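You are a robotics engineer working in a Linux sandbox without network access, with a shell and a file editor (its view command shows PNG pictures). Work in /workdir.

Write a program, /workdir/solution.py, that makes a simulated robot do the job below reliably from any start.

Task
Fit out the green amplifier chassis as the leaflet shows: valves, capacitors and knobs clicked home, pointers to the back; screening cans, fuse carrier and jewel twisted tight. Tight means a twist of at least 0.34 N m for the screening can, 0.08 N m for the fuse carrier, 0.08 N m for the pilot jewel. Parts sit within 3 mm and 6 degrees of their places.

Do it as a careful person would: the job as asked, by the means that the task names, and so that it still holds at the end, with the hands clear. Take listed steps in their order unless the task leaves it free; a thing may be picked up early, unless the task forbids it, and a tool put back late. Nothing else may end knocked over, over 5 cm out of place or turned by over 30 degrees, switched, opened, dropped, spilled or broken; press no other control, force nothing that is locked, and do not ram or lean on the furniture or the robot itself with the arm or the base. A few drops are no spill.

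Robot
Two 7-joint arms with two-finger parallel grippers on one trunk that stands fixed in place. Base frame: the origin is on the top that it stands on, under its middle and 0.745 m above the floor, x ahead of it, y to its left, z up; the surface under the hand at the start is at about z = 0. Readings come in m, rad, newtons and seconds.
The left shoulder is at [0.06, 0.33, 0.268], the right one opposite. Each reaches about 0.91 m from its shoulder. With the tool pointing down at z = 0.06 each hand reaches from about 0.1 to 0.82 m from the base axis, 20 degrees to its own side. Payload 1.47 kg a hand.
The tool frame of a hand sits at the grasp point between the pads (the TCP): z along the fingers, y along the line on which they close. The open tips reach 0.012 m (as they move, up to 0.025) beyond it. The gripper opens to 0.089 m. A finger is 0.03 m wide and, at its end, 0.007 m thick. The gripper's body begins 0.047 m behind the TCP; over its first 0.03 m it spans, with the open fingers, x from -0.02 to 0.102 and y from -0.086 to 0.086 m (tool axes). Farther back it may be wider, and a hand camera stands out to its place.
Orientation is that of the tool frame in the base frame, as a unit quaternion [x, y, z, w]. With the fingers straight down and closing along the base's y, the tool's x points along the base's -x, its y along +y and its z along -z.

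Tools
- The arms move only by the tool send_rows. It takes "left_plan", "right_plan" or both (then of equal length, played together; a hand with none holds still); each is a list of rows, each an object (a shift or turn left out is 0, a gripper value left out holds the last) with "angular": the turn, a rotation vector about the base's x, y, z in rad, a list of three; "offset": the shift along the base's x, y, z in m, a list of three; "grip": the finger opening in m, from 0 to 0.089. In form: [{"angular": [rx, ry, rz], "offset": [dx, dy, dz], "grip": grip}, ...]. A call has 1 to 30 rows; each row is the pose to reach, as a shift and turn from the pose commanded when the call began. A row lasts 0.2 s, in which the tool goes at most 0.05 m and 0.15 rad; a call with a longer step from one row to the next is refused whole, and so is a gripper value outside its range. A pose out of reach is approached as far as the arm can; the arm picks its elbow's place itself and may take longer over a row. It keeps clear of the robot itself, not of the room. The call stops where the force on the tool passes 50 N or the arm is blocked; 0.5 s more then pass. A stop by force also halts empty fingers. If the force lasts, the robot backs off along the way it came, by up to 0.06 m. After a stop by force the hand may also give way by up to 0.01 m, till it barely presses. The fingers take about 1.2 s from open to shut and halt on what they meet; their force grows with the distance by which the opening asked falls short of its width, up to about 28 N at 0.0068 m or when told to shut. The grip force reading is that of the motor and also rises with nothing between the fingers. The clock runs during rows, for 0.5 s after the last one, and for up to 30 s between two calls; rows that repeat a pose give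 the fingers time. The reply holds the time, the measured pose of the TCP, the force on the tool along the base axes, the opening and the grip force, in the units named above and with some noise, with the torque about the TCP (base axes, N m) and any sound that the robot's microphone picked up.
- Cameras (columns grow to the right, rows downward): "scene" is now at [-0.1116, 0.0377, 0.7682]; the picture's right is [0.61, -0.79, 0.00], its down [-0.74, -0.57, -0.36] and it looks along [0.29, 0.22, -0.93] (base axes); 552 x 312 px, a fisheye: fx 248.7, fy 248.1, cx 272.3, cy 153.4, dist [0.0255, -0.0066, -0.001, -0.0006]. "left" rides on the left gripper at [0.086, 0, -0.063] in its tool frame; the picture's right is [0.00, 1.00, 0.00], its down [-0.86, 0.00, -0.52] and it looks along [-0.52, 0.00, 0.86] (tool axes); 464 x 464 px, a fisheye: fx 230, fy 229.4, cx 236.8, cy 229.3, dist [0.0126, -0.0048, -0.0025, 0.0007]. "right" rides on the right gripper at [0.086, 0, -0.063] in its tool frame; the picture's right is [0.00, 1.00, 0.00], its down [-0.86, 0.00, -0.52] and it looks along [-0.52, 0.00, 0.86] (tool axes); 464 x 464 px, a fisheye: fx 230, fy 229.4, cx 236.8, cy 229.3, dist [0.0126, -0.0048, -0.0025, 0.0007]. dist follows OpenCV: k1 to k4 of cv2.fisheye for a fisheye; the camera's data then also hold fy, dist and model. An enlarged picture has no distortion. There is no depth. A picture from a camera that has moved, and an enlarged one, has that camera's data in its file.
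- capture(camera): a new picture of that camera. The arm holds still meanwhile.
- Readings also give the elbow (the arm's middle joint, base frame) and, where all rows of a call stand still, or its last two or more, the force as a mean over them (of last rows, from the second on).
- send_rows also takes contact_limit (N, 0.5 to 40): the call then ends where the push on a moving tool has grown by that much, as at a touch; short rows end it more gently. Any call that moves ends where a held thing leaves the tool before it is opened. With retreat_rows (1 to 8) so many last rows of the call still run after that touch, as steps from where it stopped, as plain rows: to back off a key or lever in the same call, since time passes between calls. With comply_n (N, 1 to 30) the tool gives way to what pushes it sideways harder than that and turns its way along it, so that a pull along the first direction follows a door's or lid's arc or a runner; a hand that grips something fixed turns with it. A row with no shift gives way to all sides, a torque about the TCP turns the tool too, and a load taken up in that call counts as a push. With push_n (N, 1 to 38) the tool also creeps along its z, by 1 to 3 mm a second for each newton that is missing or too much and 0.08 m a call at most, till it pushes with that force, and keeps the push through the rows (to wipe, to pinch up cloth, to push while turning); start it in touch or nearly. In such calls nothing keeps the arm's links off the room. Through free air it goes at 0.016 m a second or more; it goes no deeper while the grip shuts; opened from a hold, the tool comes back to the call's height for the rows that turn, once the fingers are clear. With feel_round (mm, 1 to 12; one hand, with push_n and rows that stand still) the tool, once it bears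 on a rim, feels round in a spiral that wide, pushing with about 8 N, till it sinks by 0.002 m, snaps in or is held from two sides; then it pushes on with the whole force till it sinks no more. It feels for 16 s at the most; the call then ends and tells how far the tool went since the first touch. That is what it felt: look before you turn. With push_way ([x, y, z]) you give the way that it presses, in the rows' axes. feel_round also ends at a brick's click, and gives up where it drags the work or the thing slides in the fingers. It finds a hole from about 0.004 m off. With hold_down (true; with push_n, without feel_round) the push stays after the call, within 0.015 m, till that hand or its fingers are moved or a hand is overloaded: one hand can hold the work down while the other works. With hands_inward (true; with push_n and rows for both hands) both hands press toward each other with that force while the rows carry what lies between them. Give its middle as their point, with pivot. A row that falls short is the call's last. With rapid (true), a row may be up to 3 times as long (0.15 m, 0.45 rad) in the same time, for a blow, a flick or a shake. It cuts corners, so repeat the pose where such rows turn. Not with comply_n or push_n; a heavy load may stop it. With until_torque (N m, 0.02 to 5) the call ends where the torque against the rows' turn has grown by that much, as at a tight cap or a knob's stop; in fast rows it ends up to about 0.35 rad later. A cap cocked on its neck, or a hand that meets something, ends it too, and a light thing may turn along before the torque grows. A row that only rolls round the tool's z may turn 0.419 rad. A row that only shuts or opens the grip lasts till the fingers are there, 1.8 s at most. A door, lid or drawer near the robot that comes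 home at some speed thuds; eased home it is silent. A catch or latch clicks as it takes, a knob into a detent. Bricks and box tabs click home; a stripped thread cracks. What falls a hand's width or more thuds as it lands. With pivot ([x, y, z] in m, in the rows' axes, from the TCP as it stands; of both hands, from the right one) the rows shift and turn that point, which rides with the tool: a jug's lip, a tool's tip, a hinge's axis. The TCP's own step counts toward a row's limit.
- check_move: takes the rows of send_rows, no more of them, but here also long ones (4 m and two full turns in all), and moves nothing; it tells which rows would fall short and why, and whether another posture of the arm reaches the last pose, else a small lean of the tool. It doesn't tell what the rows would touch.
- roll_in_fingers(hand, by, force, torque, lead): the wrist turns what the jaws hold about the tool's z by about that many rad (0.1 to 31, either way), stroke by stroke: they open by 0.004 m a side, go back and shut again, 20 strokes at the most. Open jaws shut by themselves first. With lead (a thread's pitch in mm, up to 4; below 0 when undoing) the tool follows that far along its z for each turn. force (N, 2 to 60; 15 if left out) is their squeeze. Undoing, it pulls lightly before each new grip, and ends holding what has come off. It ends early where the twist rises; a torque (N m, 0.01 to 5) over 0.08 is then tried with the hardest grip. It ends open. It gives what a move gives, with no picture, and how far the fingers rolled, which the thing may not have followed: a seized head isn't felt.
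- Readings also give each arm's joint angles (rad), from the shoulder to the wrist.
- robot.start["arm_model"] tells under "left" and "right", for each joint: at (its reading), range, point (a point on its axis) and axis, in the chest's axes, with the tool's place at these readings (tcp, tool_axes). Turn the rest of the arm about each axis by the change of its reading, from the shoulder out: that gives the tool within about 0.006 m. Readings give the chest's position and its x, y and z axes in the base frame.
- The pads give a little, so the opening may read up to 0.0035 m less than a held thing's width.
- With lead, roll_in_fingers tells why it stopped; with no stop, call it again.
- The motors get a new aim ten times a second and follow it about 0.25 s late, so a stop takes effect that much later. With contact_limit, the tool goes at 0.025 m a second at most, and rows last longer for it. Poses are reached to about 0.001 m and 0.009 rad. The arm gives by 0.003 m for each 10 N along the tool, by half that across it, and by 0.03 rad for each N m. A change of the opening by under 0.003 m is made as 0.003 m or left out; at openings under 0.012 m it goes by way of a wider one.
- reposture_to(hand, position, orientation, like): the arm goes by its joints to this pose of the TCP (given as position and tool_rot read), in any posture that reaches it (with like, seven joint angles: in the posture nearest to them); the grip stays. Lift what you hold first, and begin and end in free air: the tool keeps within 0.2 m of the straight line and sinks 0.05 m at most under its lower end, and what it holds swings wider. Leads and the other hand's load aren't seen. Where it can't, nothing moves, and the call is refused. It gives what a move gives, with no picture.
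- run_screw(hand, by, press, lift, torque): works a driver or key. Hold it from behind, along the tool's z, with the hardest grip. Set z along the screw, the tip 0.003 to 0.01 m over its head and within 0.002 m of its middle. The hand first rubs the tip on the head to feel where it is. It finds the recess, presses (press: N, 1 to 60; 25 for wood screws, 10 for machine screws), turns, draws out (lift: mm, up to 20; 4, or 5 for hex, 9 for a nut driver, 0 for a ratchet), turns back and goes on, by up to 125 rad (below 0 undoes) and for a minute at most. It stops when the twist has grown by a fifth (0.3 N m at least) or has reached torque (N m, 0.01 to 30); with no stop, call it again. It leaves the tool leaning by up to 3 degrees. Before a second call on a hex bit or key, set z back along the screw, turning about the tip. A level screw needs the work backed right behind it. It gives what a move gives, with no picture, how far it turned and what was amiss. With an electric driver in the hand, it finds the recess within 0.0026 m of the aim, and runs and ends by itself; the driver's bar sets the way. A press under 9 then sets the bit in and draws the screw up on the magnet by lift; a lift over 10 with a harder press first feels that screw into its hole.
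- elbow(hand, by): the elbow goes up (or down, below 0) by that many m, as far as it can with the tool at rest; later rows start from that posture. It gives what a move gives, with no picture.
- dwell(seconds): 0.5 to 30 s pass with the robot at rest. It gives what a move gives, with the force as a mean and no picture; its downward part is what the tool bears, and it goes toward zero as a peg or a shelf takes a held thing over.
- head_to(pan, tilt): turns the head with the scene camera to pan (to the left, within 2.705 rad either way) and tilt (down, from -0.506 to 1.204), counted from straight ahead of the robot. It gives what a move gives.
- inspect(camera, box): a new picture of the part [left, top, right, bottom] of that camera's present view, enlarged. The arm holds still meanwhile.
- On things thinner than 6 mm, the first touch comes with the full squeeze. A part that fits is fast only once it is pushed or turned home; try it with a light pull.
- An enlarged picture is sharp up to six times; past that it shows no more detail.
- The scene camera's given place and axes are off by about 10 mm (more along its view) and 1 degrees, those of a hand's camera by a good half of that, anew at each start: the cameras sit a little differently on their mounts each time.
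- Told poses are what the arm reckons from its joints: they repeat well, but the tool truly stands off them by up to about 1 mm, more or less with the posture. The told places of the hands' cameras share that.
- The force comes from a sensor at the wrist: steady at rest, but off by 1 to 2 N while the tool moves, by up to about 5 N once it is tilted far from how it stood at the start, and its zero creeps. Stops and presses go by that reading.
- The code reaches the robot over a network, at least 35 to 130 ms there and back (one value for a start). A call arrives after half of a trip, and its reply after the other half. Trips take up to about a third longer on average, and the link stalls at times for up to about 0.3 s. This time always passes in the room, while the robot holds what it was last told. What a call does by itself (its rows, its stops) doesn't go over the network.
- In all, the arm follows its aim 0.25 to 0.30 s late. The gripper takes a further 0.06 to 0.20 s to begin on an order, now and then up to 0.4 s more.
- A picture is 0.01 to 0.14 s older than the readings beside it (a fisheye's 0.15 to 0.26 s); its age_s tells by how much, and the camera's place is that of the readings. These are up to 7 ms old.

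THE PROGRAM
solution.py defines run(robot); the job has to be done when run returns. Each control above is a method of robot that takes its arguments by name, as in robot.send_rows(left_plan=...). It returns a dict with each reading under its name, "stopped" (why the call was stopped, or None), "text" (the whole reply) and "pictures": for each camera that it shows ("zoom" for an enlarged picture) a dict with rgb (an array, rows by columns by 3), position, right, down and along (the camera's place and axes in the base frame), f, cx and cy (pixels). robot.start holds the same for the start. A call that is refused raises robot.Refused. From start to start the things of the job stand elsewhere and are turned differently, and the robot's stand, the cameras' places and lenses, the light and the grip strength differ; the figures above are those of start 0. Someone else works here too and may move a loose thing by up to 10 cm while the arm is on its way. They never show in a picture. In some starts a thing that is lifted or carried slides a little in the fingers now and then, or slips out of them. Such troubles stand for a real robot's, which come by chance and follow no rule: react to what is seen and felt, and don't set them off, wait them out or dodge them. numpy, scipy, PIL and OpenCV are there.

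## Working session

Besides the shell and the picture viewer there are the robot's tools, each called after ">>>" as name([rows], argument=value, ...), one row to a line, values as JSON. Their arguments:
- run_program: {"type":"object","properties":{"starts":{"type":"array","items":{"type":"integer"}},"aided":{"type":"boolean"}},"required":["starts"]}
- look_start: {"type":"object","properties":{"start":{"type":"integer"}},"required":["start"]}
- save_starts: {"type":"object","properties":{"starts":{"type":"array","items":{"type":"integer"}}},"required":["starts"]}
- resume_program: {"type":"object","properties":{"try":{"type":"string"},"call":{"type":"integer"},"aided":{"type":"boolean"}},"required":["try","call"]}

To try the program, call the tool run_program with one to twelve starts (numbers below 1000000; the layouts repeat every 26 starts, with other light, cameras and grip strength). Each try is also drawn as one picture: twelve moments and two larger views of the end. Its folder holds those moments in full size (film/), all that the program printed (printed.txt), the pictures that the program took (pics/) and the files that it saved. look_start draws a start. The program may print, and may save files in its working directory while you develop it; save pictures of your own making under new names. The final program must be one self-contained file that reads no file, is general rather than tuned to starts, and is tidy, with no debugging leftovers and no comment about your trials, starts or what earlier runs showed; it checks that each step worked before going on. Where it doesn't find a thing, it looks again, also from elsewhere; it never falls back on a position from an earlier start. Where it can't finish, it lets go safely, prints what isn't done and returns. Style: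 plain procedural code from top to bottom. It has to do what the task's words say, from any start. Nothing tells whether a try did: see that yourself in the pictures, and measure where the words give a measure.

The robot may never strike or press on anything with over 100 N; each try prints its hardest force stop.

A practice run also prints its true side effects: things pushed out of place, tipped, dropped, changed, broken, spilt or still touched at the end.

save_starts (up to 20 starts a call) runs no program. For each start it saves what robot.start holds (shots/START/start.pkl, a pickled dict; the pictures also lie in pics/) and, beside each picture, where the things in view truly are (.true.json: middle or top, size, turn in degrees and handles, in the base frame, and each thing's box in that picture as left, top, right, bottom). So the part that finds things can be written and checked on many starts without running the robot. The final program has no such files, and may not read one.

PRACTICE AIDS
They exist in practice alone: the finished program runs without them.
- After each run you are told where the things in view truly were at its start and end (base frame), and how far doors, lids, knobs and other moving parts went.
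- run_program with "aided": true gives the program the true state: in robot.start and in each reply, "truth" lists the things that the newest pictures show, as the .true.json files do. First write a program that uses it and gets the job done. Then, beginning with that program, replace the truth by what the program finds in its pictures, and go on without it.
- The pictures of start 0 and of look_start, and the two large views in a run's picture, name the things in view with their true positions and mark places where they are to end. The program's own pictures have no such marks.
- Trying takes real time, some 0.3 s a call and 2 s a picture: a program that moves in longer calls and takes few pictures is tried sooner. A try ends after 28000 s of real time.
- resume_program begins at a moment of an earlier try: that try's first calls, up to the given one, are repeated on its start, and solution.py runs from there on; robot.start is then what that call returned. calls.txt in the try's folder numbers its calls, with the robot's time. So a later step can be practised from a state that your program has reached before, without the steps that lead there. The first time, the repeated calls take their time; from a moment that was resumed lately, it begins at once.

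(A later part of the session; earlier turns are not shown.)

```bash
cd /workdir/dev/src; cat i_plan.py j_stock.py
```

```text
# ---------------------------------------------------------------- planning

ZONES = {                                   # mm: the stretch of a part's axis that the pads may hold
    'knob': (7, 21), 'jewel': (0, 14), 'fuse': (18, 31), 'capacitor': (2, 69), 'small valve': (10, 48),
    'can': (0, 69), 'footed valve': (42, 78),
}
HEADINGS = np.arange(16) * np.pi / 8
LET_GO = 0.009                              # how much wider than a part the fingers open to release it


def wary_balls(gap):
    """The gripper with a margin: a slight one at the fingers and a wider one behind them."""
    balls = hand_balls(gap)
    balls[:, 3] += np.where(balls[:, 2] > -0.025, 0.0012, 0.005)
    return balls


def in_tool(part, position, axes):
    return {'kind': part['kind'], 'at': (part['at'] - position) @ axes, 'axes': axes.T @ part['axes']}


def in_base(held, position, axes):
    return {'kind': held['kind'], 'at': position + axes @ held['at'], 'axes': axes @ held['axes']}


def tool_for(held, part):
    """The tool pose that puts the held part into this pose."""
    axes = part['axes'] @ held['axes'].T
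    return part['at'] - axes @ held['at'], axes


def holds_of(part, rough):
    """The stretches by which the pads can hold the part. Each has a frame, its ends along that frame's z,
    whether the part is wider below it, the spins about z at which the fingers may close, and a cost."""
    kind, at, axes = part['kind'], part['at'], part['axes']
    if abs(axes[2, 2]) > 0.8:
        spins = np.arange(0, 24, 6 if kind == 'knob' else 1) * np.pi / 12
    else:
        rolls = np.arange(-4, 5) * 0.15 if rough > 1 else np.arange(-2, 3) * 0.2
        spins = np.arctan2(axes[2, 1], axes[2, 0]) + np.r_[rolls, rolls + np.pi]
    holds = [(at, axes, *ZONES[kind], kind == 'footed valve' or (kind == 'knob' and axes[2, 2] > 0.8), spins, 0)]
    if rough and kind == 'footed valve':
        holds.append((at, axes, 14, 40, False, spins, 0.2))
    elif rough > 1 and abs(axes[2, 2]) < 0.5 and kind != 'small valve':
        ends = frame(axes[:, 2], UP)[:, [1, 2, 0]]
        holds += [(middle_of(part) + aside * MM * ends[:, 0], ends, -3, 3, False, (0, np.pi), 0.05 * abs(aside))
                  for aside in ((0, 7, -7) if kind in ('can', 'capacitor') else (0,))]
    return holds


def pad_places(low, high, ledge, lean, least):
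    """Where the fingertips may lie, across and along a stretch, for a tool that is this far off a straight
    grip from its top; and what each place costs."""
    along, beyond = (a.reshape(-1, 1) for a in np.meshgrid(np.arange(low - 12, high + 12, 2),
                                                           (-9, -7, -5, -3, -1.5, 0, 1.5, 3, 6, 9)))
    line, sin, cos = np.arange(-20, 110), np.sin(lean), np.cos(lean)
    across = beyond * np.sign(round(sin, 3))
    depth = np.minimum(15 - np.abs(across * cos - (line - along) * sin),
                       19 - np.abs(across * sin + (line - along) * cos - 19))
    grasp = (depth / 3).clip(0, 1) * ((line >= low) & (line <= high))
    length = grasp.sum(1) + 1e-6
    cost = 8 / length + 0.008 * np.abs(grasp @ line / length - (low + 2 * high) / 3) + 0.01 * np.abs(beyond[:, 0] - 6 * abs(sin))
    good = (length >= least) & ~(ledge & ((depth > 0) & (line < low)).any(1))
    return across[good, 0] * MM, along[good, 0] * MM, cost[good]


def grips_of(part, leans, rough, skew=0):
    """The ways to take a part that leave the gripper room, one for each direction of the tool, with the
    places that the tool may take. With a skew the closing fingers turn the part by that angle."""
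    aligned, grips = placed(part['kind'], middle_of(part), about_z(skew) @ part['axes']), []
    for at, own, low, high, ledge, spins, more in holds_of(aligned, rough):
        corners = (corners_of(aligned) - at) @ own
        corners = corners[(corners[:, 2] >= low * MM) | (not ledge)]
        for lean in leans:
            across, along, costs = pad_places(low, high, ledge, lean, 2.5 if rough > 1 else 6)
            for spin in spins:
                spun, reach = own @ about_z(spin), corners @ about_z(spin)[:, 1]
                axes, width = spun @ about_y(np.pi - lean), np.ptp(reach)
                if axes[2, 2] < -0.4 and len(costs):
                    tips = np.c_[across, np.full(len(along), reach.min() + width / 2), along]
                    grips.append({'part': aligned, 'axes': axes, 'width': width, 'skew': abs(skew), 'costs': costs,
                                  'positions': at + tips @ spun.T - fingertip(width) * axes[:, 2],
                                  'cost': more + 2 * max(0, axes[2, 2] + 0.72) + 1.2 * abs(axes[2, 1]) + 2 * abs(skew)})
    return grips


def clear_places(grip, part, solids):
    """The places of a grip at which the fingers have room, open and shut: cost, position and opening."""
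    shut, options = room_for(grip['positions'], grip['axes'], wary_balls(grip['width']), solids), {}
    free = np.flatnonzero(shut > 0)
    for wider, more in ((0.006, 0.6), (0.016, 0)) if len(free) else ():
        gap = min(0.089, grip['width'] + wider + 0.04 * grip['skew'])
        room = room_for(grip['positions'][free], grip['axes'], wary_balls(gap), solids + part_solids(part))
        for k, least in zip(free, np.minimum(shut[free], room)):
            if least > 0:
                options[k] = (grip['costs'][k] + more - 80 * min(least, 0.003), grip['positions'][k], gap)
    return sorted(options.values(), key=lambda option: option[0])


def way_in(hand, position, axes, balls, solids, backs, carried=np.zeros((0, 4))):
    """The posture from which the tool can slide to a pose, the step back to there, and the cost; or None."""
    if any(apart((position, axes), pose) < 0.018 for pose in BARRED):
        return None
    joints, cost = best_posture(hand, position, axes, balls[:2], solids, 0.008, joints_of(hand))
    for back in backs if joints is not None else ():
        start = follow(hand, joints, position + back, axes)
        if (start is not None and arm_room(hand, start[None], np.vstack([balls, carried]), solids)[0] > 0.006
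                and room_for(position + np.linspace(0, 1, 12)[:, None] * back, axes, balls, solids).min() > 0):
            return {'position': position, 'axes': axes, 'joints': start, 'back': back, 'cost': 0.3 * cost}
    return None


def way_to_put(hand, held, width, goals, solids):
    """The best way to bring the held part down into one of the goal poses, or None."""
    if not goals:
        return None
    positions, axes = (np.array(values) for values in zip(*[tool_for(held, goal) for goal in goals]))
    balls = np.vstack([wary_balls(width), wary_balls(min(0.089, width + LET_GO))])
    room = room_for(positions, axes, balls, solids)
    costs, ways = vec(*[goal['cost'] for goal in goals]) - 80 * room.clip(None, 0.01), []
    for k in [k for k in np.argsort(costs) if room[k] > 0][:60]:
        if len(ways) >= 4 and costs[k] > min(way['cost'] for way in ways):
            break
        way = way_in(hand, positions[k], axes[k], balls, solids, np.outer((0.03, 0.05, 0.08, 0.11), UP), part_balls(held))
        if way:
            ways.append(dict(way, goal=goals[k], cost=way['cost'] + costs[k]))
    return min(ways, key=lambda way: way['cost'], default=None)


def seats(held, place):
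    """The poses that the held part may have in its place. A knob must be held by the flats of its bar."""
    kind, yaws = held['kind'], np.arange(24) * np.pi / 12
    if kind == 'knob':
        yaws = [BENCH['yaw'] + np.pi / 2] if abs(held['axes'][1, 1]) > 0.99 else []
    return [{'kind': kind, 'at': on_bench(*place[:2], SEATED[kind]), 'axes': about_z(yaw), 'cost': 0} for yaw in yaws]


def ease_of_taking(hand, spot, solids):
    """For each heading of a part's top, the cost of a grip from that side when the part lies at the spot."""
    return [best_posture(hand, spot + 0.05 * UP, axes, hand_balls(0.04), solids, 0.008)[1]
            for axes in about_z(HEADINGS) @ about_y(np.pi + 0.75)]


def free_spots(hand, part):
    """A few roomy, level spots within easy reach where the part can be put down, each with its costs."""
    spots = grid(on_bench(0, -70, 0), BENCH['axes'], (0.46, 0.2), 0.02).reshape(-1, 3)
    spots[:, 2] = [floor_under(spot) for spot in spots]
    x, y, _ = in_bench(spots).T
    x0, x1, y0, y1 = BOXES['board'][:4]
    to_edge = np.abs(np.max([x0 - x, x - x1, y0 - y, y - y1], 0)) * MM
    solids = obstacles(hand, [part, 'board'])
    room = np.min([distance(spots + 0.012 * UP, solid) for solid in solids], 0)
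    away = np.linalg.norm(spots - part['at'], axis=1)
    cost = (4 * np.abs(np.linalg.norm((spots - SHOULDER[hand])[:, :2], axis=1) - 0.42) - 15 * room.clip(None, 0.11)
            + 0.7 * away + 0.5 * part.get('moves', 0) * (away < 0.1) + 0.2 * RANDOM.random(len(spots)))
    cost[(room < 0.05) | (to_edge < (0.03 if height_of(part['kind']) < 0.04 else 0.05))] = np.inf
    found = []
    while len(found) < 5 and np.isfinite(cost.min()):
        found.append((spots[cost.argmin()], cost.min()))
        cost[np.linalg.norm(spots - found[-1][0], axis=1) < 0.11] = np.inf
    return [(spot, cost - found[0][1], ease_of_taking(hand, spot, solids)) for spot, cost in found]


def rests(held, width, spots, may_lie=True):
    """Poses in which the held part may be let go so that it is easier to fit: standing, if it can stand,
    or lying so that it can be taken from its top."""
    kind, goals, balls = held['kind'], [], np.vstack([wary_balls(width), wary_balls(min(0.089, width + LET_GO))])
    lean, pitches = np.arctan2(-held['axes'][0, 2], -held['axes'][2, 2]), {}
    if abs(held['axes'][1, 2]) < 0.7 and kind in ('knob', 'jewel', 'capacitor', 'can'):
        tilts = (0, 0.15, 0.3, 0.45, 0.56) if kind == 'knob' else (0,)
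        pitches = {np.sign(lean) * tilt - lean: 2.5 * tilt ** 2 for tilt in tilts}
    if may_lie:
        pitches.update({np.sign(lean) * np.pi / 2 - lean: 2} if abs(held['axes'][1, 2]) < 0.7 else {0: 2, 0.4: 2, -0.4: 2})
    for pitch, cost in pitches.items():
        tool = about_y(np.pi + pitch)
        level = in_base(held, np.zeros(3), tool)
        lowest = corners_of(level)[:, 2].min()
        drop = max(0, lowest - (balls[:, :3] @ tool[2] - balls[:, 3]).min() + 0.0002)
        if tool[2, 2] > -0.45 or drop > (0.007 if kind == 'knob' or cost else 0):
            continue
        for axes in about_z(HEADINGS) @ level['axes']:
            heading = np.cos(HEADINGS - np.arctan2(axes[1, 2], axes[0, 2])).argmax()
            for spot, more, ease in spots:
                later = 0.4 * min(ease[heading], 5) if axes[2, 2] < 0.7 else 0
                goals.append(dict(placed(kind, spot + (middle_of(level)[2] - lowest + drop) * UP, axes),
                                  cost=cost + more + later + 150 * drop + 2 * max(0, tool[2, 2] + 0.72)))
    return goals


def plan(hand, part, grips, goals_for):
    """The best of the grips from which the part can be brought into one of its goal poses, or None."""
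    solids, puts, plans = obstacles(hand, [part]), {}, []
    telling = [0, 2] if part['kind'] == 'knob' else [2]
    for grip in sorted(grips, key=lambda grip: grip['cost'] + grip['costs'].min()):
        axes, middling = grip['axes'], grip['positions'][grip['costs'].argmin()]
        if len(plans) >= 8:
            break
        if not len(postures(hand, middling + 0.02 * unit(SHOULDER[hand] - middling), axes)):
            continue
        along, misses = -0.07 * axes[:, 2], 0
        backs = [0.07 * unit(UP + unit(along)), along, 0.07 * UP, along * (1, 1, 0.4), 0.045 * UP, along * (0.7, 0.7, 0.3)]
        for cost, position, gap in clear_places(grip, part, solids):
            held = in_tool(grip['part'], position, axes)
            key = (*np.round(middle_of(held) / 0.003), *np.round(held['axes'][:, telling] * 20).ravel())
            if key in puts and puts[key] is None:
                continue
            pick = way_in(hand, position, axes, wary_balls(gap), solids + part_solids(part), backs)
            if pick:
                puts[key] = way_to_put(hand, held, grip['width'], goals_for(held, grip['width']), solids)
                if puts[key]:
                    plans.append(dict(pick, held=held, width=grip['width'], gap=gap, put=puts[key],
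                                      cost=grip['cost'] + cost + pick['cost'] + puts[key]['cost']))
                    break
            misses += not pick
            if misses >= 4:
                break
    return min(plans, key=lambda found: found['cost'], default=None)


def plan_fit(hand, part, place):
    """A grip from which the part can go straight into its place, the straighter the better."""
    most = 22.5 if part['kind'] == 'knob' else 60
    grips = grips_of(part, np.radians(np.arange(-most, most + 1, 7.5)), 0)
    for grip in grips:
        grip['cost'] += 0.8 * np.arccos(min(1, -grip['axes'][:, 2] @ part['axes'][:, 2]))
    return plan(hand, part, grips, lambda held, width: seats(held, place))


def plan_rest(hand, part):
    """A grip from which the part can be put down better. A short part is stood up if that can be done,
    and awkward grips are tried last."""
    spots, near, all_round = free_spots(hand, part), np.arange(-67.5, 68, 7.5), np.arange(-172.5, 181, 7.5)
    stages = [(all_round, 1, [0], False), (all_round, 2, [0], False)][:1 + part.get('moves', 0)]
    stages *= part['kind'] in ('knob', 'jewel')
    stages += [(near, 1, [0], True), (all_round, 1, [0], True), (all_round, 2, [0], True),
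               (all_round[1::2], 2, (0.3, -0.3, 0.55, -0.55), True)]
    for leans, rough, skews, may_lie in stages:
        grips = [grip for skew in skews for grip in grips_of(part, np.radians(leans), rough, skew)]
        found = plan(hand, part, grips, lambda held, width: rests(held, width, spots, may_lie))
        if found:
            return found
    return None


def way_to_push(hand, part, push, solids):
    """The best way to set the shut fingers down behind a part so that they can push it this far, or None."""
    foot, balls, ways = vec(*middle_of(part)[:2], corners_of(part)[:, 2].min() + 0.008), wary_balls(0), []
    for tilt in ((0, 0, 0), (0.2, 0, 0), (-0.2, 0, 0), (0, 0.2, 0), (0, -0.2, 0)):
        for axes in frame(-UP, push) @ turn(tilt) @ about_z(np.arange(4) * np.pi / 2):
            starts = foot - fingertip(0) * axes[:, 2] - np.arange(0.01, 0.08, 0.002)[:, None] * unit(push)
            start = starts[np.argmax(room_for(starts, axes, balls, part_solids(part)) > 0.002)]
            room = room_for(start + np.linspace(0, 1, 12)[:, None] * push, axes, balls, solids).min()
            if room > 0 and way_in(hand, start + push, axes, balls, solids, [0.07 * UP]):
                way = way_in(hand, start, axes, balls, solids + part_solids(part), [0.07 * UP])
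                if way:
                    ways.append(dict(way, push=push, cost=way['cost'] + np.linalg.norm(tilt) - 100 * min(room, 0.005)))
    return min(ways, key=lambda way: way['cost'], default=None)


def plan_push(hand, part):
    """A short push, along its length or across, that brings a part to where it can be gripped; or None."""
    at, solids, balls = part['at'], obstacles(hand, [part]), part_balls(part)
    heading = np.arctan2(part['axes'][1, 2], part['axes'][0, 2]) if abs(part['axes'][2, 2]) < 0.9 else BENCH['yaw']
    for length in (0.05, 0.1, 0.15):
        for push in length * about_z(heading + vec(0, 2, 1, 3) * np.pi / 2)[:, :, 0]:
            room = room_for(np.linspace(0, 1, 12)[:, None] * push, np.eye(3), balls, solids)
            level = floor_under(middle_of(part) + push) == floor_under(middle_of(part))
            way = level and room.min() > min(0, room[0]) - 0.003 and way_to_push(hand, part, push, solids)
            if way:
                part['at'] = at + push
                helps, part['at'] = plan_rest(hand, part), at
                if helps:
                    return way
    return None


# ---------------------------------------------------------------- taking stock

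LOOKOUTS = [(-400, -130), (-420, 140), (-150, -210), (-150, 160), (100, 160), (130, -190), (370, 130), (370, -130)]
TILE = 125                                  # mm between the middles of the pictures of a search


def loose(kind):
    return [part for part in PARTS if part['kind'] == kind and not part.get('fitted')]


def forget(part):
    PARTS[:] = [other for other in PARTS if other is not part]


def suspect(part):
    """Whether a part looked so poor, or has been missed so often, that it may be a false sighting."""
    return part.get('doubt', 0) >= 3


def missing(kind):
    return len(PLACES[kind]) - sum(part['kind'] == kind and not suspect(part) for part in PARTS)


def spine_of(part):
    return part['at'] + np.linspace(0.2, 0.8, 5)[:, None] * height_of(part['kind']) * part['axes'][:, 2]


def perch_of(part):
    """The place into which a dropped part has fallen upright, or None."""
    places = [place for place in PLACES[part['kind']] if np.linalg.norm(in_bench(middle_of(part))[:2] - place[:2]) < 6]
    return places[0] if places and part['kind'] in DROPPED and part['axes'][2, 2] > 0.98 else None


def collides(part, others):
    """Whether this pose runs through a fixed thing or through one of the other parts."""
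    others = [other for other in others if other['kind'] == part['kind'] or not (suspect(other) or perch_of(part))]
    solids = [solid for name, solid in BENCH['solids'].items()
              if name != 'leaflet' and not (name in FITTINGS and part['kind'] in DROPPED)]
    return (clearance(spine_of(part), 0, solids + [solid for other in others for solid in part_solids(other)]) < 0.001
            or any(clearance(spine_of(other), 0, part_solids(part)) < 0.001 for other in others))


def in_rack(kind, point, reach):
    poses = [{'kind': kind, 'at': on_bench(*hole), 'axes': np.eye(3)} for hole in RACK_HOLES.get(kind, ())]
    return [dict(pose, racked=True) for pose in poses if np.linalg.norm((pose['at'] - point)[:2]) < reach]


def perches(kind, point, reach):
    """The poses near the point of a dropped part that has fallen into one of its places."""
    poses = [{'kind': kind, 'at': on_bench(x, y, SEATED[kind] + PERCHED[kind]), 'axes': about_z(BENCH['yaw'] + np.pi / 2)}
             for x, y, _, _ in PLACES[kind] if kind in DROPPED]
    return [pose for pose in poses if np.linalg.norm((pose['at'] - point)[:2]) < reach]


def scan(hand, lookout, tiles, side):
    """Pictures of the tiles round a lookout (bench mm), each with its middle; and a wide picture."""
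    if not look_at(hand, on_bench(*lookout, 130), 0.245, side):
        return [], None
    pictures = [(zoom(hand, point, 0.125), point) for point in [on_bench(*tile, 15) for tile in tiles]]
    return [pair for pair in pictures if pair[0]], photograph(hand)


def sightings(picture, point):
    """All that may be a missing part in this picture."""
    view, found = study(picture, point, 0.135, 0.0005), []
    for kind in SHAPES:
        if missing(kind) > 0:
            poses = [pose for pose in search(view, kind, point, 0.092, 0.002, rest_turns(kind, 24), 8)
                     if pose['score'] > 200]
            found += [rate([view], refine([view], pose, (0.01, 0.01, 0.002, 0.1, 0.1, 0.3))) for pose in poses]
            found += [rate([view], pose) for pose in in_rack(kind, point, 0.092) + perches(kind, point, 0.092)]
    return [pose for pose in found if pose['colour'] > 0.4 and pose['sharp'] > 0.4 and pose['score'] > 400
            and corners_of(pose)[:, 2].min() < floor_under(middle_of(pose)) + 0.02 and in_bench(middle_of(pose))[1] > -395]


def survey(hand, side, reach=(5, 3)):
    """Search the bench, so many tiles to each side. The pictures from the back also place the leaflet."""
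    tiles = grid(np.zeros(2), np.eye(2), TILE * vec(*reach), TILE).reshape(-1, 2)
    nearest = np.linalg.norm(tiles[:, None] - LOOKOUTS, axis=-1).argmin(1)
    pictures, wides = [], []
    for k, lookout in enumerate(LOOKOUTS):
        more, wide = scan(hand, lookout, tiles[nearest == k], side)
        pictures += more
        if wide and abs(lookout[0]) < 200 and lookout[1] > 0:
            wides.append(wide)
    if wides and 'leaflet foot' not in BENCH['solids']:
        find_leaflet(wides)
    dbg_pictures(pictures, wides)
    return [pose for picture, point in pictures for pose in sightings(picture, point)]


def search_round(hand, point, side):
    """Search the neighbourhood of a point."""
    middle = in_bench(point)[:2]
    tiles = middle + TILE / 2 * np.array([(1, 1), (1, -1), (-1, -1), (-1, 1)])
    return [pose for picture, point in scan(hand, middle, tiles, side)[0] for pose in sightings(picture, point)]


def close_view(hand, part):
    half = 0.065 if height_of(part['kind']) > 0.05 else 0.045
    picture = zoom(hand, middle_of(part), half)
    dbg_keep(picture, 'close', part=dict(part))
    return picture and study(picture, middle_of(part), half, half / 210)


def settled(part):
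    """The pose made exact, where it is next to a plain way of resting."""
    kind, middle, axes = part['kind'], middle_of(part), part['axes']
    floors = {floor_under(corner) for corner in corners_of(part)[::3]}
    if abs(axes[2, 2]) > 0.994:
        axis = np.sign(axes[2, 2]) * UP
    elif abs(axes[2, 2]) < 0.06 and kind != 'knob':
        axis = unit(axes[:, 2] * (1, 1, 0)) - 0.022 * UP * (kind == 'footed valve')
    else:
        return part
    pose = placed(kind, middle, frame(axis, axes[:, 0]))
    drop = max(floors) - corners_of(pose)[:, 2].min()
    return dict(part, at=pose['at'] + drop * UP, axes=pose['axes']) if abs(drop) < 0.0025 else part


def best_fit(views, part):
    """The pose near that of the part that suits the views best."""
    kind, middle = part['kind'], middle_of(part)
    poses = [leaning for pose in search(views[0], kind, middle, 0.016, 0.001, rest_turns(kind, 72), 6)
             for leaning in leanings(views[0], pose)]
    fits = [rate(views, settled(refine(views, pose, (0.01, 0.01, 0.004, 0.2, 0.2, 0.3))))
            for pose in poses + [placed(kind, middle, part['axes'])] + perches(kind, middle, 0.03)]
    fits += [rate(views, refine(views, pose, (3e-4, 3e-4, 1e-4, 1e-3, 1e-3, 1e-3))) for pose in in_rack(kind, middle, 0.03)]
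    return max(fits, key=lambda fit: fit['score'] * (1.2 if fit.get('racked') else 1))


def top_shows(view, part):
    """Above 0 if the end that the view shows looks like the part's top, which is how the pose has it.
    A can has a small hole in its top and a wide one below; a capacitor's top is lighter than its wall."""
    axis = part['axes'][:, 2]
    end = part['at'] + height_of(part['kind']) * axis
    if part['kind'] == 'can':
        return (ring_in(view, end, axis, 0.0058) - ring_in(view, end, axis, 0.0121) + 0.08) / 0.17
    reds, wall = view['logs'][..., 0], paint(view, part, len(view['rgb']))[0] == 0
    face = sample(reds, project(view, grid(end, part['axes'], 0.007, 0.001)))
    return (np.median(face) - np.median(reds[wall]) - 0.28) / 0.25 if wall.any() else 0


def right_way_up(views, part):
    """The part with its ends the right way round, and whether the views leave no doubt of that."""
    kind, middle, vote = part['kind'], middle_of(part), 0
    if kind not in ('can', 'capacitor'):
        return dict(part, sure=True)
    other_way = dict(part, **placed(kind, middle, part['axes'] @ about_y(np.pi)))
    for view in views:
        facing = unit(view['eye'] - middle) @ part['axes'][:, 2]
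        if abs(facing) > 0.48:
            vote += top_shows(view, part) if facing > 0 else -top_shows(view, other_way)
    return dict(part if vote >= 0 else other_way, sure=abs(vote) > 1, vote=abs(vote))


def has_brown_foot(views, part):
    reds = [view['looks'][paint(view, part, len(view['rgb']))[0] == 1, 1] for view in views]
    return part['kind'] == 'footed valve' and np.mean(np.concatenate(reds) > 0.42) > 0.35


def merit(fit):
    """Above 0 for a fit that can be trusted. Plain glass is mimicked by so much that it has to fit better."""
    return min(fit['colour'], 1.2) + 4 * fit['sharp'] - (4.3 if fit['kind'] == 'small valve' and not fit.get('racked') else 3.7)


def mistaken(views, fit):
    """Whether a long part of another kind covers the same pixels and suits the views better."""
    def cover(part):
        return np.array([paint(view, part, len(view['rgb']))[0] >= 0 for view in views])

    poses = [leaning for kind in ('can', 'small valve', 'footed valve') if kind != fit['kind']
             for pose in search(views[0], kind, middle_of(fit), 0.04, 0.002, rest_turns(kind, 24), 3)
             for leaning in leanings(views[0], pose)]
    rivals = [rate(views, refine(views, pose, (0.01, 0.01, 0.006, 0.2, 0.2, 0.3))) for pose in poses]
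    return any(rival['score'] > 1.3 * fit['score'] and merit(rival) > 0
               and (cover(rival) & cover(fit)).sum() > 0.6 * cover(fit).sum() for rival in rivals)


def examine(hand, part):
    """Look at a part from close by and from several sides, and note its pose. False if it is not there."""
    views, fit, side, credit = [], part, UP, -np.inf
    for look in range(4):
        if look_at(hand, middle_of(fit), 0.19, side, [part], [view['eye'] for view in views]):
            view = close_view(hand, fit)
            if view:
                views.append(view)
                fit = right_way_up(views, best_fit(views, fit))
                dbg_fit('examine %d' % look, fit, views)
                credit = max(credit, merit(fit) - 0.4 * (len(views) == 1))
                if len(views) >= 2 and (credit < -0.5 or merit(fit) > 0.6 and fit['sure']):
                    break
        homeward = unit((on_bench(100, -60, 0) - middle_of(fit)) * (1, 1, 0))
        axis = fit['axes'][:, 2] * (1, 1, 0)
        along = unit(axis) * np.sign(axis @ homeward) if abs(fit['axes'][2, 2]) < 0.7 else homeward
        side = unit(UP + 1.1 * about_z((0, np.pi, 1.2, 0)[look]) @ along)
    if credit < 0 or collides(fit, [other for other in PARTS if other.get('examined')]) or mistaken(views, fit):
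        return False
    part.update(at=fit['at'], axes=fit['axes'], sure=fit['sure'], racked=fit.get('racked'),
                brown=has_brown_foot(views, fit), examined=True)
    part.setdefault('doubt', 3 * (credit < 0.6))
    if part['kind'] in TWISTED and perch_of(part) and credit > 0.3:
        dbg('  ADOPTED')
        part.update(perches(part['kind'], middle_of(part), 0.01)[0], fitted=perch_of(part))
    dbg('  credit %.2f' % credit, 'SUSPECT' if suspect(part) else '') if credit < 0.8 else dbg
    return True


def take_stock(hand, candidates=()):
    """Fill the gaps in the set of parts from the candidates, and examine each part that may have moved."""
    while True:
        for pose in sorted(candidates, key=lambda pose: -pose['score'] * (3 if pose.get('racked') else 1)):
            if missing(pose['kind']) > 0 and not collides(pose, PARTS):
                PARTS.append({key: pose[key] for key in ('kind', 'at', 'axes')})
        unseen = [part for part in PARTS if not part.get('examined')]
        if not unseen:
            break
        part = min(unseen, key=lambda part: np.linalg.norm(part['at'] - pose_of(hand)[0]))
        kind, middle = part['kind'], middle_of(part)
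        candidates = [pose for pose in candidates
                      if pose['kind'] != kind or np.linalg.norm(middle_of(pose) - middle) > 0.015]
        if not examine(hand, part):
            dbg('  not there:', kind, in_bench(middle).round())
            forget(part)
            if 'doubt' in part:
                candidates += search_round(hand, middle, UP)
    PARTS[:] = [part for part in PARTS if not suspect(part) or missing(part['kind']) > 0]
```

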